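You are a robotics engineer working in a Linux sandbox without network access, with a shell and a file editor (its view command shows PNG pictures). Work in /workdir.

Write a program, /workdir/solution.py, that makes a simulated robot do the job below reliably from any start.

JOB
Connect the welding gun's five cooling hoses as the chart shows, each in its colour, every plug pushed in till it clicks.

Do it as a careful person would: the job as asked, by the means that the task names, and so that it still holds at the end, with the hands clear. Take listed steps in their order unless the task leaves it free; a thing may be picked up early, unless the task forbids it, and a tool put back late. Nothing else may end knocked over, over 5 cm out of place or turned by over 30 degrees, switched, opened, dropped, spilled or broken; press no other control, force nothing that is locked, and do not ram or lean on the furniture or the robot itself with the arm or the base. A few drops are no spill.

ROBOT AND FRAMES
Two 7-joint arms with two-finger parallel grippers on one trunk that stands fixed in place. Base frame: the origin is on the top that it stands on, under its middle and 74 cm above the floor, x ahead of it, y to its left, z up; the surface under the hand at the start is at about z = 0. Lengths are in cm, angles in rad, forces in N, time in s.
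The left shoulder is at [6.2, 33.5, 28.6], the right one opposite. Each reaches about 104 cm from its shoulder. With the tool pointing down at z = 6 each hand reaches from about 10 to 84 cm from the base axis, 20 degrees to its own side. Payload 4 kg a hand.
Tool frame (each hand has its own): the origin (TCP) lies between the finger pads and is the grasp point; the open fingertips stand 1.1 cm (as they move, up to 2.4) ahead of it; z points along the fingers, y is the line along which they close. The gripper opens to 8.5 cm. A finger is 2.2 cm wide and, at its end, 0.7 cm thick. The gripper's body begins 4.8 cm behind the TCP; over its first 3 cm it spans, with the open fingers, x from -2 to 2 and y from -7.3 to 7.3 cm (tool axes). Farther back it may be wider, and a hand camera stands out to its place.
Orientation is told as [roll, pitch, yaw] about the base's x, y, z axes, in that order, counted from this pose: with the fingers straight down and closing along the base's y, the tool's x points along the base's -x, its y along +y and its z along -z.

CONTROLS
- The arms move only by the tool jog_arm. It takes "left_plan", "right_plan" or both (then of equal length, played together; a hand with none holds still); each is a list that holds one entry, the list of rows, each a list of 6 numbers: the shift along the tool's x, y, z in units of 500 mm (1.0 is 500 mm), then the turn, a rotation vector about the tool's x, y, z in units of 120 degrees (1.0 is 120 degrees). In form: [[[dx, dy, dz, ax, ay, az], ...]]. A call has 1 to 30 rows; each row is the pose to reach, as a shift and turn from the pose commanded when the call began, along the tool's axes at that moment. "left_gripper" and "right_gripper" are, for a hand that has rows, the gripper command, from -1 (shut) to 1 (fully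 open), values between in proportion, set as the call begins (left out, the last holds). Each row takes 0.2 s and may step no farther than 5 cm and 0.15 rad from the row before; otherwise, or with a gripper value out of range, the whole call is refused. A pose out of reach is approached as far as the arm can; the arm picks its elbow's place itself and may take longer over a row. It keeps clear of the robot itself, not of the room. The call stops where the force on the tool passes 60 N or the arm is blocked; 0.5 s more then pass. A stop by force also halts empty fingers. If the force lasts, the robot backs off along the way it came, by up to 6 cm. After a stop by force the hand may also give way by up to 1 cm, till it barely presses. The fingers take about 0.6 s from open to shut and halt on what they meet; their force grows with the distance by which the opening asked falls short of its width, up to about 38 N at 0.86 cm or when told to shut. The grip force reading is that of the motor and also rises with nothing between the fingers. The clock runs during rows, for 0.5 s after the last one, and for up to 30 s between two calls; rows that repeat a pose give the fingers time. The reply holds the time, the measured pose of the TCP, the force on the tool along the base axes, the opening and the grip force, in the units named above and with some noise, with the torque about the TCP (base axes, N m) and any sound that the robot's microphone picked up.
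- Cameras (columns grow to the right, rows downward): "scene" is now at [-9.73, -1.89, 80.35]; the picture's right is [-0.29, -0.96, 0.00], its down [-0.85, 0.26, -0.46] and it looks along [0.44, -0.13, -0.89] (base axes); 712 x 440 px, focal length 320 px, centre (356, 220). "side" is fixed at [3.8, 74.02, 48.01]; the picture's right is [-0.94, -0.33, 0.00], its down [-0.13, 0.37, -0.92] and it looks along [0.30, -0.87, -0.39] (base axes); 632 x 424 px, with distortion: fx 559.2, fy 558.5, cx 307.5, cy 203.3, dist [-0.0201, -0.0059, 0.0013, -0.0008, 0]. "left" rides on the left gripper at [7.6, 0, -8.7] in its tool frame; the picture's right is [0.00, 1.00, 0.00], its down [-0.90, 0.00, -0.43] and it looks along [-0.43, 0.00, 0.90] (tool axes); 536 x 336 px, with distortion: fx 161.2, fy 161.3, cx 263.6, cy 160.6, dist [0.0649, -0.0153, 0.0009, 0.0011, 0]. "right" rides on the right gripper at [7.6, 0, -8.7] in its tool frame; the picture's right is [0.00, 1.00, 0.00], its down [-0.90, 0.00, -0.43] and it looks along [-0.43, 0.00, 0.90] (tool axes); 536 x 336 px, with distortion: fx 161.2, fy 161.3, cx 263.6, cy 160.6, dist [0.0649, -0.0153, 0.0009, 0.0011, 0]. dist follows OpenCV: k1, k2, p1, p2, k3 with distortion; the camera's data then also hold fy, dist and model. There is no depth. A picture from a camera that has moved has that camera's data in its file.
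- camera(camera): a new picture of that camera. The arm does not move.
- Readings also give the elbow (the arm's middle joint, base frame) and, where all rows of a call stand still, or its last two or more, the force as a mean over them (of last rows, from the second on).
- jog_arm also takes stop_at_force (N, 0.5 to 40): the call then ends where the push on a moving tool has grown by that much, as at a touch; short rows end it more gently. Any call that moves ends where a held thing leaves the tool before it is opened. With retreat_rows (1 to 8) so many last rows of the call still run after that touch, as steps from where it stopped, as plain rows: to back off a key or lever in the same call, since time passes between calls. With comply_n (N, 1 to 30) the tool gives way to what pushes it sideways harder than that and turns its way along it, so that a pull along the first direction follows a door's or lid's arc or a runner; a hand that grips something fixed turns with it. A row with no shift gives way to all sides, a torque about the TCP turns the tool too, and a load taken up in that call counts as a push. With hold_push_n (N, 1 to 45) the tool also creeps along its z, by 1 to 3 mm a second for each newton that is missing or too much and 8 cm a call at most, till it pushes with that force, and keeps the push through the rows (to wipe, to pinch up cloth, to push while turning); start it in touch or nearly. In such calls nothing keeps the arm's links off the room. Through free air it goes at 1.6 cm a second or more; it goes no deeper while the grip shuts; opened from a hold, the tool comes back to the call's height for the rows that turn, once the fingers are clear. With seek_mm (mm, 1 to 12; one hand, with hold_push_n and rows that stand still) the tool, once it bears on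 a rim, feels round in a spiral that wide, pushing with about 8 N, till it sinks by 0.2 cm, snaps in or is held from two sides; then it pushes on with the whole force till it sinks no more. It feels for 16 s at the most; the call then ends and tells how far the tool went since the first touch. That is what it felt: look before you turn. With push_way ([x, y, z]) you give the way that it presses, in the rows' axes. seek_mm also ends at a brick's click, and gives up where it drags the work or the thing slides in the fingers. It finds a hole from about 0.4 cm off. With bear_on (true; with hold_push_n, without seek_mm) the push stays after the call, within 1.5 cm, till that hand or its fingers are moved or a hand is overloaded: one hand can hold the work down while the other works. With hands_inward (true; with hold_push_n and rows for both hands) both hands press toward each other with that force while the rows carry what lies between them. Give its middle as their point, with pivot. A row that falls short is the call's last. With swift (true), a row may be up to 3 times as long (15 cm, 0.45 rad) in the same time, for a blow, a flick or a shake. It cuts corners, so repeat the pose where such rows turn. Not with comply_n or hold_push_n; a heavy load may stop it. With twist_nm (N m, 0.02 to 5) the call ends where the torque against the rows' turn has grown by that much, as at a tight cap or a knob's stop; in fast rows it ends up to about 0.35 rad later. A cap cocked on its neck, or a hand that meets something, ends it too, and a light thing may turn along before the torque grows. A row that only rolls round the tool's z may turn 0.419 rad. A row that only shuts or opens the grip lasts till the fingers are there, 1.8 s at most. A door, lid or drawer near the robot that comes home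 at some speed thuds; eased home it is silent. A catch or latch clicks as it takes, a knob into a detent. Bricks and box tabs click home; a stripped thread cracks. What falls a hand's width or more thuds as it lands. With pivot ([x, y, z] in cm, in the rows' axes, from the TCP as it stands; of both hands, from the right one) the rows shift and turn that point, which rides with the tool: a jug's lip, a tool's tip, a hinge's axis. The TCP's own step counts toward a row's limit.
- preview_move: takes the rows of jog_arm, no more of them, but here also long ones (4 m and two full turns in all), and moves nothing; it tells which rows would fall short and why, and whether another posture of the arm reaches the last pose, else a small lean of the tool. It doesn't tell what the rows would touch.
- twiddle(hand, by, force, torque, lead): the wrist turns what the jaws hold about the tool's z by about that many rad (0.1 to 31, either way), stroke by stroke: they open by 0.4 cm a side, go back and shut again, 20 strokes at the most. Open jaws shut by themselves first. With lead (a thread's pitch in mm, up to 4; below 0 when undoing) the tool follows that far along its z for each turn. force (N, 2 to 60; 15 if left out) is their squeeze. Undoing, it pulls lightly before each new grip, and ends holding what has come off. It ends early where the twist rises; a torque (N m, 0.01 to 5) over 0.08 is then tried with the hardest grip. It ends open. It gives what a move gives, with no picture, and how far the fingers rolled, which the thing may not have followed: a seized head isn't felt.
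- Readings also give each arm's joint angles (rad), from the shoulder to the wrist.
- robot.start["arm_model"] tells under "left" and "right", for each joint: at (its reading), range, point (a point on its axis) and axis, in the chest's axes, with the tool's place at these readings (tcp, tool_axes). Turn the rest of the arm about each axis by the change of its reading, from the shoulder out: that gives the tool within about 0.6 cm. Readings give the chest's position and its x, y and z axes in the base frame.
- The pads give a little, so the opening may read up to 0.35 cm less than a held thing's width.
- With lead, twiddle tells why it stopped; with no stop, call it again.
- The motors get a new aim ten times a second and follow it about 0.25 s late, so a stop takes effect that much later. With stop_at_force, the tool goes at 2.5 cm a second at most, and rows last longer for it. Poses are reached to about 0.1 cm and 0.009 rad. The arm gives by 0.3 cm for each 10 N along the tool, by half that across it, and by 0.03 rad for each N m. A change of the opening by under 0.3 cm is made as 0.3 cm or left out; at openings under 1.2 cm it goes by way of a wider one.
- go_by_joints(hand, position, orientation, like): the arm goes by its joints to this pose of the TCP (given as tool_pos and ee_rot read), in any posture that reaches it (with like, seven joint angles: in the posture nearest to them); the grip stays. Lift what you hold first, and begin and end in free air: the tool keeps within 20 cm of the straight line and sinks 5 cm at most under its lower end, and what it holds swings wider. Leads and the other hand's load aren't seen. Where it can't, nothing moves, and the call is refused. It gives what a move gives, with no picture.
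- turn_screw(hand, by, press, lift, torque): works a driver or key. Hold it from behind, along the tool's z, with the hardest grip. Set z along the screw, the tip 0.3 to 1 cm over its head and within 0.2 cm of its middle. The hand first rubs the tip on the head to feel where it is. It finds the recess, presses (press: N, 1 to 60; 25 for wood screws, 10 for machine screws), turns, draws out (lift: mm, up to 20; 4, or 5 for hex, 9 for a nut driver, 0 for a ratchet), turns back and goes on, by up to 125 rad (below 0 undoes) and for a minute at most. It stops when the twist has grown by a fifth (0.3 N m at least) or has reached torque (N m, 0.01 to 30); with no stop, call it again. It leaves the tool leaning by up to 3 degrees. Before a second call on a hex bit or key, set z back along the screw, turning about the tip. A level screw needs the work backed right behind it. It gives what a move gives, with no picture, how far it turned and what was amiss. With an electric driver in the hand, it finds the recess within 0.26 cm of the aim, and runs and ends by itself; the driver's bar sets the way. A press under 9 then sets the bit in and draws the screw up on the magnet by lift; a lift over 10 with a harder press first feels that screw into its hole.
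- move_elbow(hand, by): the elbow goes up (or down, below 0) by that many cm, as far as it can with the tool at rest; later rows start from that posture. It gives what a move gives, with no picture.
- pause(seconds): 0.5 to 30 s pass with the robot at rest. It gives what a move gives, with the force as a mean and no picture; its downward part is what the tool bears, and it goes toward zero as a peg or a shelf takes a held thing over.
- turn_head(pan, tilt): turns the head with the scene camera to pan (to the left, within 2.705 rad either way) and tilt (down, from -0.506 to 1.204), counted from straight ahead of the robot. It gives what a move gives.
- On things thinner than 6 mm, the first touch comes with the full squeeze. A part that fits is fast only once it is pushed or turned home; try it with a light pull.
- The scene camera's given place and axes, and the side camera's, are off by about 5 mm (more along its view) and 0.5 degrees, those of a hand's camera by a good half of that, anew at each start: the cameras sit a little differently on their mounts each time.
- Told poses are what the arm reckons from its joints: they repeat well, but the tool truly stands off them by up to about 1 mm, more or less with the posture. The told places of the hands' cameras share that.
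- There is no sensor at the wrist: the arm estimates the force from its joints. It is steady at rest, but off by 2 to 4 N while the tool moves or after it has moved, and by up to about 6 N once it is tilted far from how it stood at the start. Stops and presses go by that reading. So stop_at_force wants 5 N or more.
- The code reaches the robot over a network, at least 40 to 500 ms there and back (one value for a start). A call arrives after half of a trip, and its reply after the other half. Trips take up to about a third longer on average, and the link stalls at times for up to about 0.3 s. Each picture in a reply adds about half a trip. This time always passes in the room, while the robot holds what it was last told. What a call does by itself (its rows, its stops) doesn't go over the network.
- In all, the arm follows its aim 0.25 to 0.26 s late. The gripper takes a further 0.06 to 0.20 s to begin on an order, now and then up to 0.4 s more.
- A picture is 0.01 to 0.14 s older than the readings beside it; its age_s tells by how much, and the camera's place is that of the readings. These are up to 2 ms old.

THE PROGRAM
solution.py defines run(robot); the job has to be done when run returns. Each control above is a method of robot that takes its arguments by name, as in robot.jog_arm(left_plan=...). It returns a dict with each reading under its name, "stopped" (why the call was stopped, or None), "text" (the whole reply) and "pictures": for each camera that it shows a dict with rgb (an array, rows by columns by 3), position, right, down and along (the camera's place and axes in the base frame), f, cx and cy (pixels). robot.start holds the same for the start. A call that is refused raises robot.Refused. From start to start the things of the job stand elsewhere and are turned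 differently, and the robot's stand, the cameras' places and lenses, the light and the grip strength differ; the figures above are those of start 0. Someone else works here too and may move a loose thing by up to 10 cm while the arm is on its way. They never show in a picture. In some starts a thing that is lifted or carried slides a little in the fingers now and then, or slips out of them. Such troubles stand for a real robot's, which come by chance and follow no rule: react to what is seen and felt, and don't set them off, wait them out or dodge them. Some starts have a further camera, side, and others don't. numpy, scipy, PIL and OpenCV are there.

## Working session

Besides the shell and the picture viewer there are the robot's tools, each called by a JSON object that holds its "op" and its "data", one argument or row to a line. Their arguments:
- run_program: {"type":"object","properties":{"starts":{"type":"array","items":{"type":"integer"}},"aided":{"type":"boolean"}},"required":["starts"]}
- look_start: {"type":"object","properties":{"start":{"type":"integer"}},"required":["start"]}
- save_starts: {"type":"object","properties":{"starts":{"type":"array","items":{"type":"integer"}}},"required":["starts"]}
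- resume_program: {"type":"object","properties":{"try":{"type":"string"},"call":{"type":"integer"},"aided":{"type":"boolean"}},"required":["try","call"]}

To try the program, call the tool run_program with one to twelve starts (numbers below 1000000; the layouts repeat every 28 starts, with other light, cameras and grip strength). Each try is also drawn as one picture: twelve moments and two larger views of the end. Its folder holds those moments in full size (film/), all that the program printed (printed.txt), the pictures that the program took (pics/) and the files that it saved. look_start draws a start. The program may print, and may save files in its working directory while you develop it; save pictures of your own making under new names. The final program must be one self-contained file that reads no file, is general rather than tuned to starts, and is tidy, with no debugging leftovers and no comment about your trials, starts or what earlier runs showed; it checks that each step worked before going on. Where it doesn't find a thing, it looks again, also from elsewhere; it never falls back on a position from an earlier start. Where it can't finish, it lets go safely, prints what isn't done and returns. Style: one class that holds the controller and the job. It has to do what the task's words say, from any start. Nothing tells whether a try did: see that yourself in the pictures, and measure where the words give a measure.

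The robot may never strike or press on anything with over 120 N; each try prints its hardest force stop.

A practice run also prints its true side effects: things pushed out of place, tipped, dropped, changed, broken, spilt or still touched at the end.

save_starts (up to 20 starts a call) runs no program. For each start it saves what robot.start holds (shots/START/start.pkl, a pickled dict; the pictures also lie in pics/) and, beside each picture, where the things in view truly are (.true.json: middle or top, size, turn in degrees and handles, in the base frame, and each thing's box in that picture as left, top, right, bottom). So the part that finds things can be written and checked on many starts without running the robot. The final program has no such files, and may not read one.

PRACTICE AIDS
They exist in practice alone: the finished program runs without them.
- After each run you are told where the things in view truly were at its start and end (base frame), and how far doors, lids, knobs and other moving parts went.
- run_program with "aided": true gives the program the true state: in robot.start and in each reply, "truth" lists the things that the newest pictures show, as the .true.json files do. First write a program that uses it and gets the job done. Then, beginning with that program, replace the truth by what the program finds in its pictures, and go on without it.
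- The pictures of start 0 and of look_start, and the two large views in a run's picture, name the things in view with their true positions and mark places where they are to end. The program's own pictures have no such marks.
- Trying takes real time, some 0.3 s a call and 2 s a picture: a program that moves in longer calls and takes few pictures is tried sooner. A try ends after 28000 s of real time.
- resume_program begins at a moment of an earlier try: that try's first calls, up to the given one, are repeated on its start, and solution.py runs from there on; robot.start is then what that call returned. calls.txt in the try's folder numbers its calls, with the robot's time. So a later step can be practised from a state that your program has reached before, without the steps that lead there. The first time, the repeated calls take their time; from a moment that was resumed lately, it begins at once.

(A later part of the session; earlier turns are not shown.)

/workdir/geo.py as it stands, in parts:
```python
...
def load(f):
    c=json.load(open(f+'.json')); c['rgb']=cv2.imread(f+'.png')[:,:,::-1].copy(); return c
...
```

{"op": "run_program", "data": {
  "starts": [6,0,2,3],
  "aided": true
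}}

```text
start 6: the program ran to its end; ended at 516 s after 294 calls; force stops 0; side effects: none; picture: runs/009_start6/film.png
truly, at the start (base frame, cm): blue cooling hose middle [23.2, -1.0, 0.7]; blue hose plug middle [27.6, 22.5, 0.8], turned 165.0 degrees; blue hose plug middle [20.1, -24.5, 0.8], turned -10.0 degrees; blue cooling hose middle [35.8, -6.9, 0.4]; blue hose plug middle [34.3, 17.0, 0.8], turned -178.0 degrees; blue hose plug middle [38.4, -30.7, 0.8], turned 8.0 degrees; yellow cooling hose middle [41.4, 6.6, 0.5]; yellow hose plug middle [38.7, 23.8, 0.8], turned 178.0 degrees; yellow hose plug middle [43.5, -10.7, 0.8], turned 180.0 degrees; red cooling hose middle [21.6, -3.2, 1.1]; red hose plug middle [20.0, 26.1, 0.8], turned 7.0 degrees; red hose plug middle [22.9, -32.4, 0.8], turned 173.0 degrees; red cooling hose middle [31.7, -2.7, 0.4]; red hose plug middle [31.6, 26.7, 0.8], turned 4.0 degrees; red hose plug middle [30.7, -32.1, 0.8], turned 0.0 degrees
truly, at the end (base frame, cm): blue cooling hose middle [33.8, -1.2, 2.3]; blue hose plug middle [47.5, 5.7, 4.5], turned 90.0 degrees; blue hose plug middle [39.2, -18.9, 1.1], turned 55.0 degrees; blue cooling hose middle [35.3, 4.7, 3.1]; blue hose plug middle [47.5, 9.9, 4.5], turned 142.0 degrees; blue hose plug middle [47.5, -0.5, 6.0], turned 90.0 degrees; yellow cooling hose middle [31.4, -0.4, 3.2]; yellow hose plug middle [47.5, -5.5, 6.0], turned 162.0 degrees; yellow hose plug middle [15.3, 5.7, 0.9], turned -17.0 degrees; red cooling hose middle [35.2, 0.0, 3.7]; red hose plug middle [47.5, 18.5, 4.5], turned 91.0 degrees; red hose plug middle [46.8, -15.8, 9.1], turned 89.0 degrees; red cooling hose middle [36.0, -5.0, 2.0]; red hose plug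 middle [47.5, 14.2, 4.5], turned 125.0 degrees; red hose plug middle [47.5, -25.0, 3.6], turned 85.0 degrees
coarse [5.000e+01 1.775e+01 1.000e-02]
gun [48.425 18.548  0.   ] {'left': [0.002, 0.001, -0.0, 0.002, 0.242, 0.097], 'right': [0.004, 0.005, -0.001, 0.266, -0.079, -0.452]}
plan F left [38.73 23.62  0.43  1.74  0.3   0.  ] 0.1
ok True 65.8
plan G left [ 30.21 -29.82   0.43  -1.61   0.3    0.  ] 0.1
96.4 ['stopped in row 2 (left hand): the held thing left the tool; the commanded pose is now the measured one']
ok False 115.4
plan C right [34.32 16.72  0.43  1.65  0.3   0.  ] 0.1
ok True 163.9
plan E left [ 35.74 -26.23   0.43  -1.24   0.3    0.  ] 0.1
ok True 209.5
plan D right [27.55 22.32  0.43  1.32  0.3   0.  ] 0.1
ok True 259.3
plan J left [ 18.18 -25.43   0.43  -2.02   0.3    0.  ] 0.1
315.3 ['the left tool went since the first touch: [0.51, 0.09, -0.74]', 'stopped in row 5 (left hand): it sank and bears again, or is held from two sides; t
ok False 320.6
plan B left [31.79 26.32  0.43  1.53  0.3   0.  ] 0.1
ok True 360.9
plan K left [ 22.95 -31.42   0.43  -1.83   0.3    0.  ] 0.1
ok True 407.5
plan A right [23.82 20.62  0.43  1.65  0.3   0.  ] 0.1
ok True 454.0
plan H left [ 41.03 -28.06   0.43  -1.11   0.3    0.  ] 0.1
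ok False 503.3

start 0: the program ran to its end; ended at 444 s after 295 calls; force stops 0; side effects: none; picture: runs/009_start0/film.png
truly, at the start (base frame, cm): blue cooling hose middle [26.1, -4.2, 0.4]; blue hose plug middle [27.2, 19.6, 0.8], turned 176.0 degrees; blue hose plug middle [26.2, -28.1, 0.8], turned 2.0 degrees; blue cooling hose middle [39.5, -11.6, 0.4]; blue hose plug middle [44.0, 11.8, 0.8], turned 170.0 degrees; blue hose plug middle [36.2, -35.3, 0.8], turned -9.0 degrees; yellow cooling hose middle [43.4, -12.9, 0.6]; yellow hose plug middle [40.9, 4.3, 0.9], turned 25.0 degrees; yellow hose plug middle [45.2, -30.2, 0.8], turned -174.0 degrees; red cooling hose middle [20.1, -9.1, 0.4]; red hose plug middle [14.7, 19.9, 0.8], turned 14.0 degrees; red hose plug middle [24.5, -38.1, 0.8], turned 11.0 degrees; red cooling hose middle [32.9, -6.3, 0.4]; red hose plug middle [32.4, 23.1, 0.8], turned 4.0 degrees; red hose plug middle [32.5, -35.7, 0.8], turned 1.0 degrees
truly, at the end (base frame, cm): blue cooling hose middle [36.0, -12.5, 2.9]; blue hose plug middle [47.5, 0.6, 4.5], turned 108.0 degrees; blue hose plug middle [46.9, -25.8, 3.6], turned 67.0 degrees; blue cooling hose middle [34.3, -10.4, 1.6]; blue hose plug middle [47.5, 4.9, 4.5], turned -95.0 degrees; blue hose plug middle [32.2, -33.3, 0.8], turned -1.0 degrees; yellow cooling hose middle [35.2, -17.6, 2.8]; yellow hose plug middle [47.5, -10.5, 6.0], turned -92.0 degrees; yellow hose plug middle [34.1, -32.5, 0.9], turned 71.0 degrees; red cooling hose middle [34.8, -3.9, 4.1]; red hose plug middle [47.5, 13.5, 4.5], turned 126.0 degrees; red hose plug middle [47.5, -20.8, 9.2], turned 84.0 degrees; red cooling hose middle [30.8, -8.9, 1.3];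 red hose plug middle [47.5, 9.2, 4.5], turned 94.0 degrees; red hose plug middle [30.7, -36.2, 0.8], turned 19.0 degrees
coarse [5.000e+01 1.375e+01 1.000e-02]
gun [48.46  13.512 -0.   ] {'left': [-0.002, 0.002, 0.001, 0.014, 0.183, -0.304], 'right': [-0.001, -0.002, 0.001, 0.189, 0.26, 0.028]}
plan F right [40.92  4.15  0.43  1.7   0.3   0.  ] 0.5
ok True 63.3
plan G left [ 38.53 -33.78   0.43  -1.05   0.3    0.  ] 0.1
97.1 ['stopped in row 8 (left hand): the held thing left the tool; the commanded pose is now the measured one']
ok False 106.5
plan C left [42.49 11.56  0.6   1.45  0.3  -0.12] 0.7
ok True 141.7
plan E left [ 33.57 -33.32   0.43  -1.41   0.3    0.  ] 0.1
166.9 ['stopped in row 2 (left hand): the held thing left the tool; the commanded pose is now the measured one']
ok False 187.5
plan D right [27.19 19.42  0.43  1.53  0.3   0.  ] 0.1
ok True 228.9
plan J left [ 23.26 -31.22   0.43  -1.36   0.3    0.  ] 0.2
ok False 273.1
plan B left [32.4  22.92  0.43  1.57  0.3   0.  ] 0.1
ok True 310.1
plan K left [ 31.42 -36.02   0.58  -1.14   0.45   0.  ] 0.9
335.8 ['stopped in row 3 (left hand): the held thing left the tool; the commanded pose is now the measured one']
ok False 352.6
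plan A right [14.82 19.42  0.43  1.65  0.3   0.  ] 0.1
ok True 392.7
plan H left [ 20.41 -31.32   0.43  -1.61   0.3    0.  ] 0.1
ok True 433.7

start 2: the program crashed; ended at 83 s after 60 calls; force stops 0; side effects: none; picture: runs/009_start2/film.png
truly, at the start (base frame, cm): blue cooling hose middle [20.2, -25.9, 0.7]; blue hose plug middle [27.1, -3.1, 1.5], turned 159.0 degrees; blue hose plug middle [16.3, -49.4, 0.8], turned -8.0 degrees; blue cooling hose middle [39.2, -19.6, 0.4]; blue hose plug middle [38.7, 4.3, 0.8], turned -177.0 degrees; blue hose plug middle [40.9, -43.5, 0.8], turned 3.0 degrees; yellow cooling hose middle [37.4, -19.1, 1.0]; yellow hose plug middle [32.1, -2.6, 0.8], turned -160.0 degrees; yellow hose plug middle [39.5, -36.2, 0.9], turned 8.0 degrees; red cooling hose middle [25.6, -22.0, 0.4]; red hose plug middle [19.0, 6.5, 0.8], turned 15.0 degrees; red hose plug middle [30.8, -51.0, 0.8], turned 12.0 degrees; red cooling hose middle [31.7, -22.2, 0.4]; red hose plug middle [26.1, 6.7, 0.8], turned 12.0 degrees; red hose plug middle [36.6, -51.3, 0.8], turned 11.0 degrees
truly, at the end (base frame, cm): blue cooling hose middle [20.2, -25.9, 0.7]; blue hose plug middle [27.1, -3.1, 1.5], turned 159.0 degrees; blue hose plug middle [16.3, -49.4, 0.8], turned -8.0 degrees; blue cooling hose middle [39.2, -19.6, 0.4]; blue hose plug middle [38.7, 4.3, 0.8], turned -177.0 degrees; blue hose plug middle [40.9, -43.5, 0.8], turned 2.0 degrees; yellow cooling hose middle [32.6, -29.5, 3.2]; yellow hose plug middle [42.5, -20.5, 6.0], turned 91.0 degrees; yellow hose plug middle [36.6, -43.8, 0.9], turned 43.0 degrees; red cooling hose middle [25.6, -22.0, 0.4]; red hose plug middle [19.0, 6.5, 0.8], turned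 15.0 degrees; red hose plug middle [30.8, -51.0, 0.8], turned 12.0 degrees; red cooling hose middle [31.4, -22.3, 0.4]; red hose plug middle [26.1, 6.6, 0.8], turned 6.0 degrees; red hose plug middle [36.5, -51.3, 0.8], turned 14.0 degrees; wiper caddy middle [36.5, 29.0, 3.0], turned -90.0 degrees
coarse [ 4.425e+01  2.750e+00 -1.000e-02]
gun [4.3425e+01 3.4510e+00 2.0000e-03] {'left': [0.001, -0.002, 0.001, 0.055, 0.131, -0.625], 'right': [-0.004, -0.002, 0.006, -0.244, 0.041, 0.216]}
plan F right [32.18 -2.8   0.26  1.94  0.15  0.  ] 0.7
ok True 64.0
71.8 ['left hand out of reach, approached as far as the arm can: row 1 (row 1: joint 1, 7 at its end (1 is at the shoulder); short by 3.5 cm and 0.035 rad)
plan G left [ 36.49 -43.67   0.72  -0.84   0.6    0.  ] 1.1
76.5 ['left hand out of reach, approached as far as the arm can: row 2 (row 2: joint 1, 7 at its end (1 is at the shoulder); short by 2.1 cm and 0.105 rad)
77.3 ['left hand out of reach, approached as far as the arm can: row 1 (row 1: joint 1, 7 at its end (1 is at the shoulder); short by 2.4 cm and 0.105 rad)
78.1 ['left hand out of reach, approached as far as the arm can: row 1 (row 1: joint 1, 7 at its end (1 is at the shoulder); short by 0.9 cm and 0.035 rad)
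81.7 ['left hand out of reach, approached as far as the arm can: row 1 (row 1: joint 1, 7 at its end (1 is at the shoulder); short by 0.3 cm and 0.052 rad)
82.7 ['left hand out of reach, approached as far as the arm can: row 1 (row 1: joint 1, 7 at its end (1 is at the shoulder); short by 0.6 cm and 0.035 rad)
Traceback (most recent call last):
  File "solution.py", line 610, in run
    try: Dev(robot).run()
         ~~~~~~~~~~~~~~^^
  File "solution.py", line 605, in run
    ok=self.connect(plan); print('ok',ok,self.now['time_s'])
  File "solution.py", line 530, in connect
    if self.push_in(hand, grip):
       ~~~~~~~~~~~~^^^^^^^^^^^^
  File "solution.py", line 504, in push_in
    command(-0.1)
    ~~~~~~~^^^^^^
  File "solution.py", line 501, in command
    sounds.append(self.jog({hand: rows}).get("heard", ""))
                  ~~~~~~~~^^^^^^^^^^^^^^
  File "solution.py", line 541, in jog
    r=super().jog(rows,gaps,**o)
  File "solution.py", line 106, in jog
    reply = self.robot.jog_arm(**options)
Refused: the rows must be a list of 1 to 30 entries

start 3: the program crashed; ended at 245 s after 140 calls; force stops 0; side effects: none; picture: runs/009_start3/film.png
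truly, at the start (base frame, cm): blue cooling hose middle [25.6, -15.6, 0.4]; blue hose plug middle [28.6, 8.2, 0.8], turned 172.0 degrees; blue hose plug middle [23.7, -39.4, 0.8], turned -3.0 degrees; blue cooling hose middle [36.9, -0.5, 0.4]; blue hose plug middle [38.6, 23.3, 0.8], turned 174.0 degrees; blue hose plug middle [36.3, -24.4, 0.8], turned 1.0 degrees; yellow cooling hose middle [42.8, -4.3, 0.5]; yellow hose plug middle [43.3, 13.1, 0.8], turned 167.0 degrees; yellow hose plug middle [41.8, -21.7, 0.8], turned 169.0 degrees; red cooling hose middle [22.3, -1.0, 0.4]; red hose plug middle [20.7, 28.3, 0.8], turned 6.0 degrees; red hose plug middle [22.9, -30.4, 0.8], turned 3.0 degrees; red cooling hose middle [34.2, -6.9, 0.4]; red hose plug middle [32.2, 22.4, 0.8], turned 7.0 degrees; red hose plug middle [35.3, -36.3, 0.8], turned 4.0 degrees
truly, at the end (base frame, cm): blue cooling hose middle [25.6, -15.6, 0.4]; blue hose plug middle [28.9, 8.1, 0.8], turned -5.0 degrees; blue hose plug middle [23.7, -39.4, 0.8], turned -5.0 degrees; blue cooling hose middle [35.1, 4.7, 3.4]; blue hose plug middle [47.5, 9.9, 4.5], turned 97.0 degrees; blue hose plug middle [47.5, -0.5, 6.0], turned 86.0 degrees; yellow cooling hose middle [38.0, -8.5, 6.7]; yellow hose plug middle [47.5, -5.4, 6.0], turned -105.0 degrees; yellow hose plug middle [47.5, -11.5, 9.2], turned 88.0 degrees; red cooling hose middle [22.3, -1.0, 0.4]; red hose plug middle [20.7, 28.3, 0.8], turned 6.0 degrees; red hose plug middle [22.9, -30.4, 0.8], turned 3.0 degrees; red cooling hose middle [32.1, -7.3, 0.4]; red hose plug middle [32.3, 22.1, 0.8], turned -2.0 degrees; red hose plug middle [35.3, -36.5, 0.8], turned 12.0 degrees
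coarse [ 4.90000000e+01  1.90000000e+01 -4.16333634e-17]
gun [48.474 18.492 -0.   ] {'left': [-0.005, -0.002, 0.006, 0.072, 0.165, 0.083], 'right': [0.001, -0.0, -0.001, 0.067, -0.12, 0.028]}
plan F left [43.31 12.86  0.6   1.53  0.3  -0.12] 1.5
ok True 72.4
plan G left [ 38.82 -23.63   0.43  -0.69   0.3    0.  ] 0.1
ok True 117.6
plan C left [38.49 22.62  0.43  1.53  0.3   0.  ] 0.1
ok True 161.4
plan E left [ 37.64 -24.43   0.43  -1.24   0.3    0.  ] 0.1
ok True 212.2
plan D right [28.88  7.92  0.43  1.45  0.3   0.  ] 0.1
235.3 ['right hand out of reach, approached as far as the arm can: row 5 (row 5: joint 1 at its end (1 is at the shoulder); short by 1.3 cm and 0.122 rad)']
236.4 ['right hand out of reach, approached as far as the arm can: row 1 (row 1: joint 1 at its end (1 is at the shoulder); short by 2.3 cm and 0.122 rad)']
237.4 ['right hand out of reach, approached as far as the arm can: row 1 (row 1: joint 1 at its end (1 is at the shoulder); short by 0.9 cm and 0.035 rad)']
242.2 ['right hand out of reach, approached as far as the arm can: row 3 (row 3: joint 1 at its end (1 is at the shoulder); short by 1.6 cm and 0.035 rad)']
244.0 ['right hand out of reach, approached as far as the arm can: row 2 (row 2: joint 1 at its end (1 is at the shoulder); short by 0.8 cm and 0.017 rad)']
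Traceback (most recent call last):
  File "solution.py", line 610, in run
    try: Dev(robot).run()
         ~~~~~~~~~~~~~~^^
  File "solution.py", line 605, in run
    ok=self.connect(plan); print('ok',ok,self.now['time_s'])
  File "solution.py", line 530, in connect
    if self.push_in(hand, grip):
       ~~~~~~~~~~~~^^^^^^^^^^^^
  File "solution.py", line 504, in push_in
    command(-0.1)
    ~~~~~~~^^^^^^
  File "solution.py", line 501, in command
    sounds.append(self.jog({hand: rows}).get("heard", ""))
                  ~~~~~~~~^^^^^^^^^^^^^^
  File "solution.py", line 541, in jog
    r=super().jog(rows,gaps,**o)
  File "solution.py", line 106, in jog
    reply = self.robot.jog_arm(**options)
Refused: the rows must be a list of 1 to 30 entries
```

View /workdir/runs/009_start6/film.png

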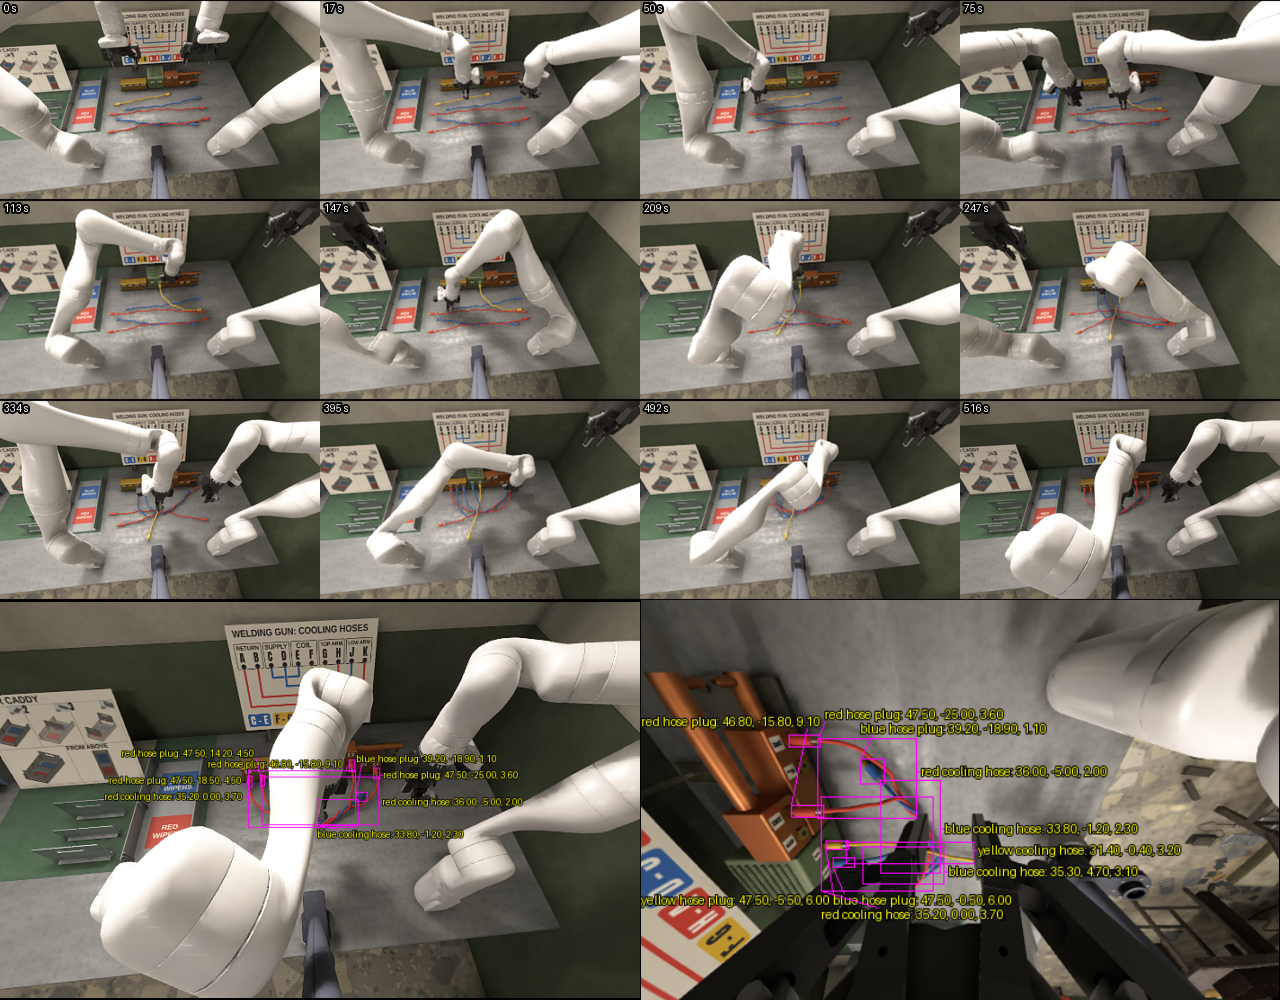

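```bash
cd /workdir && awk '$1>88 && $1<116 || $1>295 && $1<321 || $1>480 && $1<504' runs/009_start6/log.txt | grep "^ " | cut -c1-260
```

```text
  91.6 l n=14 st [30.28, -29.83, 9.46, -1.61, 0.3, 0.0] F [-0.3, 0.0, -0.1] gap 3.04 q [0.7, 1.2, -1.2, 1.2, 1.1, 1.1, -0.2] el 10 
  92.8 l n=2 st [30.16, -29.84, 2.4, -1.62, 0.3, -0.0] F [0.0, 0.9, -0.1] gap 3.04 q [0.7, 1.2, -1.2, 1.3, 1.2, 1.0, -0.2] el 10 
  94.0 l n=2 st [30.11, -29.93, 1.22, -1.61, 0.31, 0.0] F [-1.1, 4.1, 11.2] gap 3.08 q [0.7, 1.3, -1.1, 1.3, 1.2, 1.0, -0.2] el 9 
  95.3 l n=2 st [30.27, -30.03, 1.37, -1.61, 0.31, 0.0] F [0.0, 2.7, 13.8] gap 1.27 q [0.7, 1.3, -1.1, 1.3, 1.2, 1.0, -0.2] el 9 
  96.4 l n=2 st [30.05, -29.7, 3.16, -1.62, 0.3, -0.0] F [0.4, -0.2, -0.5] gap 0.0 q [0.7, 1.2, -1.2, 1.3, 1.2, 1.0, -0.2] el 10  stopped in row 2 (left hand): the held thing left the tool; the commanded pose is now the measured one
  101.0 l n=17 st [44.18, -11.48, 9.64, 0.0, 0.31, 0.0] F [-1.1, -1.1, -1.8] gap 0.0 q [0.6, 0.9, -0.8, 1.5, 1.0, 1.1, -1.7] el 16 
  102.6 l n=2 st [45.25, -11.42, 9.62, 0.0, 0.31, 0.0] F [-0.2, -0.6, -1.7] gap 0.0 q [0.6, 0.9, -0.8, 1.5, 1.0, 1.1, -1.7] el 16 
  105.0 l n=8 st [47.46, -11.48, 9.62, -0.0, 0.31, 0.0] F [-4.4, -1.2, -0.5] gap 0.0 q [0.6, 0.9, -0.8, 1.4, 1.0, 1.1, -1.6] el 17 
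  106.3 l n=3 st [47.46, -11.48, 9.63, -0.01, 0.3, 0.0] F [-15.6, 4.4, 3.3] gap 0.0 q [0.5, 0.9, -0.8, 1.4, 1.0, 1.1, -1.6] el 17 
  107.5 l n=2 st [47.45, -11.48, 9.63, -0.01, 0.29, 0.01] F [-21.6, 6.1, 4.7] gap 0.0 q [0.5, 0.9, -0.8, 1.4, 1.0, 1.1, -1.6] el 17 
  108.6 l n=2 st [47.46, -11.48, 9.64, -0.01, 0.29, 0.01] F [-28.1, 9.5, 6.6] gap 0.0 q [0.5, 0.9, -0.8, 1.4, 1.0, 1.1, -1.6] el 17 
  109.7 l n=2 st [47.46, -11.48, 9.65, -0.01, 0.28, 0.01] F [-31.3, 9.7, 7.9] gap 0.0 q [0.5, 0.9, -0.8, 1.4, 1.0, 1.1, -1.6] el 17 
  111.8 l n=7 st [47.46, -11.49, 9.6, -0.0, 0.31, -0.0] F [-2.9, -1.6, -0.5] gap 0.0 q [0.5, 0.9, -0.8, 1.4, 1.0, 1.1, -1.6] el 17 
  113.4 l n=2 st [47.54, -11.43, 9.62, -0.0, 0.31, -0.0] F [-1.1, -1.6, -1.7] gap 3.0 q [0.5, 0.9, -0.8, 1.4, 1.0, 1.1, -1.6] el 17 
  115.4 l n=6 st [43.53, -11.47, 18.03, -0.01, 0.31, -0.0] F [0.3, -0.4, -1.9] gap 3.0 q [0.6, 0.8, -0.9, 1.4, 0.9, 1.2, -1.6] el 19 
  297.1 l n=20 st [44.12, -20.84, 3.45, -0.0, 0.3, -0.0] F [-2.2, 0.3, -1.7] gap 1.6 q [0.8, 1.0, -0.6, 1.2, 0.9, 1.1, -1.6] el 7 
  298.7 l n=2 st [45.03, -20.74, 3.29, 0.0, 0.3, 0.0] F [-3.2, -0.3, -1.5] gap 1.55 q [0.8, 1.1, -0.6, 1.2, 0.9, 1.1, -1.6] el 7 
  301.2 l n=9 st [45.74, -21.02, 3.11, -0.0, 0.28, 0.01] F [-25.2, 4.3, 3.4] gap 1.55 q [0.8, 1.1, -0.6, 1.1, 0.9, 1.1, -1.5] el 7 
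  303.4 l n=7 st [45.74, -20.74, 3.31, 0.0, 0.3, -0.0] F [-1.2, -0.8, -1.5] gap 1.55 q [0.8, 1.1, -0.6, 1.1, 0.9, 1.1, -1.6] el 7 
  315.3 l n=5 st [46.22, -20.71, 2.52, -0.01, 0.27, 0.01] F [-2.4, -0.1, -1.9] gap 1.55 q [0.8, 1.1, -0.5, 1.1, 0.8, 1.1, -1.5] el 7 {'hold_push_n': 15, 'seek_mm': 5} the left tool went since the first touch: [0.51, 0.09, -0.74] stopped in row 5 (left hand): i
  316.3 l n=1 st [46.2, -20.7, 2.52, -0.0, 0.27, 0.01] F [-3.6, 0.6, -1.3] gap 1.55 q [0.8, 1.1, -0.5, 1.1, 0.8, 1.1, -1.5] el 7 
  317.8 l n=2 st [46.28, -20.73, 2.5, -0.0, 0.27, 0.01] F [-1.9, -1.3, -2.3] gap 3.0 q [0.8, 1.1, -0.5, 1.1, 0.8, 1.1, -1.5] el 7 
  320.6 l n=10 st [42.19, -20.74, 18.06, -0.01, 0.27, 0.01] F [-0.9, -0.6, -1.6] gap 3.0 q [0.8, 0.9, -0.6, 1.0, 0.7, 1.3, -1.4] el 9 
  481.1 l n=2 st [41.03, -28.03, 3.34, -1.11, 0.3, -0.0] F [-0.8, 0.9, -3.2] gap 1.6 q [-1.9, -1.0, -2.7, 1.2, -0.6, 0.8, 0.5] el -1 
  485.0 l n=13 st [26.44, -19.25, 11.98, -0.22, 0.26, 0.0] F [1.1, -0.9, -1.9] gap 1.6 q [-1.3, -0.8, -2.2, 1.5, -0.5, 1.0, -0.6] el 3 
  488.1 l n=12 st [44.09, -15.81, 8.64, -0.0, 0.26, 0.0] F [-1.6, -1.9, -1.3] gap 1.6 q [-1.7, -1.0, -2.3, 1.3, -0.6, 1.0, -0.6] el -2 
  489.6 l n=2 st [45.0, -15.76, 8.68, 0.0, 0.26, -0.0] F [-3.1, -1.1, -1.7] gap 1.6 q [-1.8, -1.0, -2.3, 1.3, -0.6, 1.0, -0.6] el -1 
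  492.2 l n=9 st [46.66, -15.79, 8.73, 0.0, 0.24, 0.0] F [-16.1, 3.9, 3.7] gap 1.6 q [-1.8, -1.0, -2.3, 1.2, -0.6, 1.0, -0.5] el -2 
  493.5 l n=3 st [46.65, -15.77, 8.75, 0.0, 0.23, 0.0] F [-28.3, 8.1, 6.9] gap 1.6 q [-1.8, -1.0, -2.3, 1.2, -0.6, 1.1, -0.5] el -2 
  494.7 l n=2 st [46.67, -15.76, 8.76, -0.0, 0.22, 0.01] F [-29.8, 6.7, 7.6] gap 1.6 q [-1.8, -1.0, -2.3, 1.2, -0.6, 1.1, -0.5] el -2 
  495.8 l n=2 st [46.72, -15.76, 8.73, -0.0, 0.21, 0.01] F [-31.5, 5.2, 8.3] gap 1.6 q [-1.8, -1.0, -2.3, 1.2, -0.6, 1.1, -0.5] el -2 
  497.0 l n=2 st [46.74, -15.76, 8.74, -0.0, 0.2, 0.01] F [-32.0, 3.8, 8.6] gap 1.6 q [-1.8, -1.0, -2.3, 1.2, -0.6, 1.1, -0.5] el -2 
  499.5 l n=9 st [46.75, -15.78, 8.72, -0.0, 0.24, -0.0] F [-5.1, 0.6, 0.3] gap 1.6 q [-1.8, -1.0, -2.3, 1.2, -0.6, 1.0, -0.5] el -2 
  501.4 l n=2 st [46.76, -15.77, 8.72, -0.0, 0.24, -0.0] F [-1.2, -1.0, -1.1] gap 3.04 q [-1.8, -1.0, -2.3, 1.2, -0.6, 1.0, -0.5] el -2 
  503.3 l n=6 st [42.76, -15.75, 18.08, -0.0, 0.26, -0.0] F [0.3, -0.9, -1.2] gap 3.04 q [-1.7, -0.8, -2.2, 1.2, -0.5, 1.2, -0.6] el 1 
```

```bash
cd /workdir && cat > lv.py <<'E'
import pickle, glob, cv2, numpy as np
from types import SimpleNamespace
def lv(f):
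    d=pickle.load(open(f,'rb')); d['rgb']=cv2.imdecode(d['rgb'],1).astype(np.float32); v=SimpleNamespace(**d); v.file=f
    v.things=(v.truth['things'] if isinstance(v.truth,dict) else v.truth) if v.truth else []
    return v
def views(run): return [lv(f) for f in sorted(glob.glob(f'runs/{run}/view*.pkl'))]
def save(v,f,scale=1,flip=True):
    im=v.rgb[...,::-1].astype(np.uint8)
    if flip and v.camera in('left','right'): pass
    cv2.imwrite(f,cv2.resize(im,None,fx=scale,fy=scale,interpolation=cv2.INTER_CUBIC))
E
cat > inhand.py <<'E'
import sys; from lv import *
for run in sys.argv[1:]:
  for v in views(run):
    if not v.tag.startswith('connect'): continue
    P=[t for t in v.things if 'plug' in t['name']]
    t=min(P,key=lambda t:np.linalg.norm(np.array(t['centre'])-v.tcp-2*v.tool[:,2]))
    c=np.array(t['centre']); col=t['name'].split()[0]
    ks=[np.array(k) for h in v.things if h['name']==col+' cooling hose' for k in h['corners']]
    k=min(ks,key=lambda k:abs(np.linalg.norm(k-c)-2.4)); a=(c-k)/np.linalg.norm(c-k)
    al=a@v.tool
    print(run,v.n,v.tag,v.camera,'gap',v.gap,'mid',((c-0.3*a-v.tcp)@v.tool).round(2),'lean %.2f yaw %.2f'%(np.arctan2(al[2],al[0]),al[1]),{k:x for k,x in t.items() if k not in('name','centre','box')})
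E
python3 inhand.py 009_start6 009_start0 009_start3 | cut -c1-200; python3 - <<'E'
import pickle
s=pickle.load(open('/workdir/shots/0/start.pkl','rb'))
for h in('left','right'):
    print(h,{k:v for k,v in s['arm_model'][h].items()})
E
```

```text
009_start6 14 connectF left gap 1.55 mid [-0.01  0.06  1.86] lean 0.30 yaw 0.03 {'size': [1.6, 1.6, 5.2], 'yaw': -167.0, 'tilt': 90, 'foot_top_z': [3.1, 4.7]}
009_start6 15 connectF left gap 1.55 mid [-0.03 -0.02  1.99] lean 0.30 yaw 0.00 {'size': [1.6, 1.6, 5.2], 'yaw': 130.0, 'tilt': 90, 'foot_top_z': [5.1, 6.7]}
009_start6 23 connectG left gap 0.0 mid [-1.15  0.55  4.51] lean 0.30 yaw 0.04 {'size': [1.6, 1.6, 5.2], 'yaw': -3.0, 'tilt': 90, 'foot_top_z': [-0.2, 1.8]}
009_start6 24 connectG left gap 0.0 mid [ 1.79 -5.97  6.8 ] lean 0.31 yaw 0.00 {'size': [1.6, 1.6, 5.2], 'yaw': 117.0, 'tilt': 90, 'foot_top_z': [5.2, 6.8]}
009_start6 32 connectC right gap 1.55 mid [ 0.   -0.03  2.04] lean 0.30 yaw 0.00 {'size': [1.6, 1.6, 5.2], 'yaw': 152.0, 'tilt': 90, 'foot_top_z': [2.8, 4.4]}
009_start6 33 connectC right gap 1.55 mid [-0.01 -0.01  2.01] lean 0.30 yaw -0.00 {'size': [1.6, 1.6, 5.2], 'yaw': 57.0, 'tilt': 90, 'foot_top_z': [3.5, 5.2]}
009_start6 41 connectE left gap 1.6 mid [0.05 0.04 1.97] lean 0.30 yaw -0.00 {'size': [1.6, 1.6, 5.2], 'yaw': 18.0, 'tilt': 90, 'foot_top_z': [3.0, 4.9]}
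009_start6 42 connectE left gap 1.6 mid [-0.02  0.01  1.98] lean 0.27 yaw -0.01 {'size': [1.6, 1.6, 5.2], 'yaw': 85.0, 'tilt': 91, 'foot_top_z': [5.1, 7.1]}
009_start6 50 connectD right gap 1.6 mid [0.01 0.02 1.97] lean 0.30 yaw 0.00 {'size': [1.6, 1.6, 5.2], 'yaw': 166.0, 'tilt': 90, 'foot_top_z': [2.6, 4.9]}
009_start6 51 connectD right gap 1.6 mid [0.07 0.06 1.95] lean 0.30 yaw 0.01 {'size': [1.6, 1.6, 5.2], 'yaw': 90.0, 'tilt': 90, 'foot_top_z': [3.4, 5.7]}
009_start6 59 connectJ left gap 1.55 mid [ 0.1  -0.08  1.63] lean 0.13 yaw -0.00 {'size': [1.6, 1.6, 5.2], 'yaw': -26.0, 'tilt': 98, 'foot_top_z': [2.9, 5.3]}
009_start6 60 connectJ left gap 1.6 mid [ 0.   -0.03  1.65] lean 0.18 yaw -0.00 {'size': [1.6, 1.6, 5.2], 'yaw': 88.0, 'tilt': 98, 'foot_top_z': [3.0, 5.5]}
009_start6 68 connectB left gap 1.55 mid [0.08 0.01 1.99] lean 0.30 yaw 0.00 {'size': [1.6, 1.6, 5.2], 'yaw': 177.0, 'tilt': 90, 'foot_top_z': [3.0, 4.6]}
009_start6 69 connectB left gap 1.55 mid [0.09 0.02 1.92] lean 0.26 yaw -0.00 {'size': [1.6, 1.6, 5.2], 'yaw': 95.0, 'tilt': 90, 'foot_top_z': [3.7, 5.4]}
009_start6 77 connectK left gap 1.6 mid [ 0.06 -0.01  2.08] lean 0.34 yaw -0.01 {'size': [1.6, 1.6, 5.2], 'yaw': -17.0, 'tilt': 90, 'foot_top_z': [3.0, 4.7]}
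009_start6 78 connectK left gap 1.6 mid [-0.04 -0.01  2.  ] lean 0.30 yaw -0.00 {'size': [1.6, 1.6, 5.2], 'yaw': 84.0, 'tilt': 90, 'foot_top_z': [2.8, 4.6]}
009_start6 86 connectA right gap 1.55 mid [-0.08 -0.02  1.88] lean 0.30 yaw -0.04 {'size': [1.6, 1.6, 5.2], 'yaw': -175.0, 'tilt': 90, 'foot_top_z': [2.7, 5.0]}
009_start6 87 connectA right gap 1.55 mid [-0.09  0.04  1.93] lean 0.30 yaw -0.00 {'size': [1.6, 1.6, 5.2], 'yaw': 91.0, 'tilt': 90, 'foot_top_z': [3.4, 5.6]}
009_start6 95 connectH left gap 1.6 mid [-0.01  0.01  2.03] lean 0.26 yaw 0.00 {'size': [1.6, 1.6, 5.2], 'yaw': 25.0, 'tilt': 92, 'foot_top_z': [2.6, 4.8]}
009_start6 96 connectH left gap 1.6 mid [-0.1  -0.01  2.  ] lean 0.26 yaw -0.00 {'size': [1.6, 1.6, 5.2], 'yaw': 90.0, 'tilt': 90, 'foot_top_z': [8.0, 10.1]}
009_start0 14 connectF right gap 1.6 mid [ 0.01 -0.04  2.2 ] lean 0.34 yaw -0.00 {'size': [1.6, 1.6, 5.2], 'yaw': 13.0, 'tilt': 87, 'foot_top_z': [2.2, 4.5]}
009_start0 15 connectF right gap 1.56 mid [0.   0.05 2.21] lean 0.34 yaw 0.00 {'size': [1.6, 1.6, 5.2], 'yaw': -91.0, 'tilt': 90, 'foot_top_z': [5.0, 7.1]}
009_start0 23 connectG left gap 1.51 mid [-0.24 -0.06  2.81] lean 0.38 yaw -0.06 {'size': [1.6, 1.6, 5.2], 'yaw': -171.0, 'tilt': 86, 'foot_top_z': [2.3, 4.4]}
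009_start0 24 connectG left gap 1.51 mid [-0.13 -0.1   2.77] lean 0.35 yaw -0.04 {'size': [1.6, 1.6, 5.2], 'yaw': -56.0, 'tilt': 96, 'foot_top_z': [8.0, 10.4]}
009_start0 32 connectC left gap 1.6 mid [0.   0.03 2.2 ] lean 0.30 yaw 0.00 {'size': [1.6, 1.6, 5.2], 'yaw': -176.0, 'tilt': 90, 'foot_top_z': [3.0, 4.7]}
009_start0 33 connectC left gap 1.6 mid [ 0.03 -0.04  2.12] lean 0.30 yaw -0.01 {'size': [1.6, 1.6, 5.2], 'yaw': -95.0, 'tilt': 90, 'foot_top_z': [3.6, 5.4]}
009_start0 41 connectE left gap 0.0 mid [-1.25 -0.57  4.31] lean 0.37 yaw -0.16 {'size': [1.6, 1.6, 5.2], 'yaw': 80.0, 'tilt': 85, 'foot_top_z': [-0.2, 2.0]}
009_start0 42 connectE left gap 0.0 mid [2.56 5.06 4.02] lean 0.31 yaw -0.00 {'size': [1.6, 1.6, 5.2], 'yaw': -92.0, 'tilt': 91, 'foot_top_z': [4.9, 7.0]}
009_start0 50 connectD right gap 1.56 mid [0.19 0.05 1.99] lean 0.30 yaw 0.04 {'size': [1.6, 1.6, 5.2], 'yaw': -175.0, 'tilt': 90, 'foot_top_z': [3.1, 4.7]}
009_start0 51 connectD right gap 1.56 mid [ 0.16 -0.    1.94] lean 0.29 yaw -0.00 {'size': [1.6, 1.6, 5.2], 'yaw': 88.0, 'tilt': 90, 'foot_top_z': [3.7, 5.3]}
009_start0 59 connectJ left gap 1.6 mid [-0.18  0.01  2.34] lean 0.26 yaw -0.00 {'size': [1.6, 1.6, 5.2], 'yaw': -4.0, 'tilt': 92, 'foot_top_z': [2.3, 4.2]}
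009_start0 60 connectJ left gap 1.6 mid [-0.11 -0.03  2.42] lean 0.30 yaw 0.00 {'size': [1.6, 1.6, 5.2], 'yaw': 70.0, 'tilt': 92, 'foot_top_z': [2.7, 4.6]}
009_start0 68 connectB left gap 1.56 mid [ 0.03 -0.    1.99] lean 0.29 yaw -0.00 {'size': [1.6, 1.6, 5.2], 'yaw': 180.0, 'tilt': 90, 'foot_top_z': [3.0, 4.6]}
009_start0 69 connectB left gap 1.56 mid [ 0.02 -0.09  2.01] lean 0.29 yaw 0.00 {'size': [1.6, 1.6, 5.2], 'yaw': 89.0, 'tilt': 90, 'foot_top_z': [3.6, 5.3]}
009_start0 77 connectK left gap 0.0 mid [-1.41  1.1   4.3 ] lean 0.44 yaw 0.09 {'size': [1.6, 1.6, 5.2], 'yaw': 19.0, 'tilt': 90, 'foot_top_z': [-0.1, 1.7]}
009_start0 78 connectK left gap 0.0 mid [ 1.59 -4.31  4.  ] lean 0.43 yaw 0.05 {'size': [1.6, 1.6, 5.2], 'yaw': 67.0, 'tilt': 91, 'foot_top_z': [2.7, 4.4]}
009_start0 86 connectA right gap 1.56 mid [0.06 0.04 1.93] lean 0.26 yaw -0.00 {'size': [1.6, 1.6, 5.2], 'yaw': -82.0, 'tilt': 90, 'foot_top_z': [3.0, 4.7]}
009_start0 87 connectA right gap 1.56 mid [0.13 0.06 1.92] lean 0.26 yaw 0.00 {'size': [1.6, 1.6, 5.2], 'yaw': 137.0, 'tilt': 90, 'foot_top_z': [3.8, 5.5]}
009_start0 95 connectH left gap 1.56 mid [ 0.07 -0.02  1.97] lean 0.30 yaw -0.00 {'size': [1.6, 1.6, 5.2], 'yaw': -4.0, 'tilt': 90, 'foot_top_z': [2.9, 4.7]}
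009_start0 96 connectH left gap 1.6 mid [ 0.14 -0.06  1.97] lean 0.30 yaw 0.00 {'size': [1.6, 1.6, 5.2], 'yaw': 86.0, 'tilt': 90, 'foot_top_z': [8.4, 10.2]}
009_start3 14 connectF left gap 1.6 mid [-0.02  0.06  2.24] lean 0.30 yaw -0.00 {'size': [1.6, 1.6, 5.2], 'yaw': 180.0, 'tilt': 90, 'foot_top_z': [3.0, 4.6]}
009_start3 15 connectF left gap 1.6 mid [0.01 0.03 2.34] lean 0.30 yaw 0.04 {'size': [1.6, 1.6, 5.2], 'yaw': -91.0, 'tilt': 90, 'foot_top_z': [5.1, 6.8]}
009_start3 23 connectG left gap 1.6 mid [ 0.07 -0.02  1.79] lean 0.43 yaw 0.00 {'size': [1.6, 1.6, 5.2], 'yaw': 85.0, 'tilt': 81, 'foot_top_z': [2.5, 5.2]}
009_start3 24 connectG left gap 1.6 mid [0.04 0.   1.79] lean 0.43 yaw -0.00 {'size': [1.6, 1.6, 5.2], 'yaw': 86.0, 'tilt': 91, 'foot_top_z': [8.2, 10.2]}
009_start3 32 connectC left gap 1.56 mid [-0.13  0.08  2.02] lean 0.34 yaw 0.01 {'size': [1.6, 1.6, 5.2], 'yaw': -178.0, 'tilt': 90, 'foot_top_z': [3.0, 4.7]}
009_start3 33 connectC left gap 1.56 mid [-0.07  0.02  1.92] lean 0.27 yaw 0.04 {'size': [1.6, 1.6, 5.2], 'yaw': 106.0, 'tilt': 91, 'foot_top_z': [3.6, 5.3]}
009_start3 41 connectE left gap 1.6 mid [ 0.01 -0.04  1.96] lean 0.30 yaw -0.01 {'size': [1.6, 1.6, 5.2], 'yaw': 16.0, 'tilt': 91, 'foot_top_z': [2.8, 4.7]}
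009_start3 42 connectE left gap 1.6 mid [ 0.05 -0.01  1.94] lean 0.25 yaw -0.00 {'size': [1.6, 1.6, 5.2], 'yaw': 88.0, 'tilt': 90, 'foot_top_z': [4.9, 6.7]}
009_start3 50 connectD right gap 0.0 mid [ 2.09 -8.36 24.13] lean 0.19 yaw -0.82 {'size': [1.6, 1.6, 5.2], 'yaw': -5.0, 'tilt': 90, 'foot_top_z': [0.0, 1.6]}
009_start3 51 connectD right gap 0.0 mid [ 1.62 -8.79 23.84] lean 0.19 yaw -0.90 {'size': [1.6, 1.6, 5.2], 'yaw': -5.0, 'tilt': 90, 'foot_top_z': [0.0, 1.6]}
left {'at': [0.43022, 0.20926, -0.30369, 1.5125, 0.06266, 1.42942, 2.40524], 'range': [[-3.05433, 3.05433], [-2.19911, 2.19911], [-3.05433, 3.05433], [0.03491, 2.53073], [-3.05433, 3.05433], [-2.04204, 2.04204], [-3.05433, 3.05433]], 'point': [[6.0, 33.0, -12.83], [6.22, 33.49, 0.0], [10.46, 32.24, 20.58], [14.01, 29.95, 41.2], [28.88, 15.61, 38.3], [36.63, 8.55, 36.81], [36.62, 8.54, 20.06]], 'axis': [[0.0, 0.0, -1.0], [0.4171, 0.9089, 0.0], [0.1889, -0.0867, 0.9782], [0.6639, 0.7452, -0.0622], [0.7334, -0.6651, -0.141], [0.6718, 0.7408, -0.0001], [-0.0002, 0.0, -1.0]], 'slides': [False, False, False, False, False, False, False], 'tcp': [36.62, 8.54, 5.86], 'tool_axes': [[-1.0, 0.0001, 0.0002], [0.0001, 1.0, 0.0], [-0.0002, 0.0, -1.0]]}
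right {'at': [0.59079, -0.05847, 0.11606, 1.6174, 0.00768, 1.58179, 2.66808], 'range': [[-3.05433, 3.05433], [-2.19911, 2.19911], [-3.05433, 3.05433], [0.03491, 2.53073], [-3.05433, 3.05433], [-2.04204, 2.04204], [-3.05433, 3.05433]], 'point': [[6.0, -33.0, -12.83], [6.3, -33.45, 0.0], [5.63, -34.66, 21.01], [4.32, -34.78, 42.01], [22.57, -24.68, 42.25], [31.98, -19.82, 42.37], [31.98, -19.82, 25.63]], 'axis': [[0.0, 0.0, 1.0], [-0.557, 0.8305, 0.0], [0.0485, 0.0325, -0.9983], [-0.4573, 0.8893, 0.0068], [-0.8893, -0.4572, -0.0113], [-0.4572, 0.8894, -0.0009], [-0.0007, 0.0007, 1.0]], 'slides': [False, False, False, False, False, False, False], 'tcp': [32.0, -19.83, 11.42], 'tool_axes': [[-1.0, -0.0013, -0.0007], [-0.0013, 1.0, -0.0007], [0.0007, -0.0007, -1.0]]}
```

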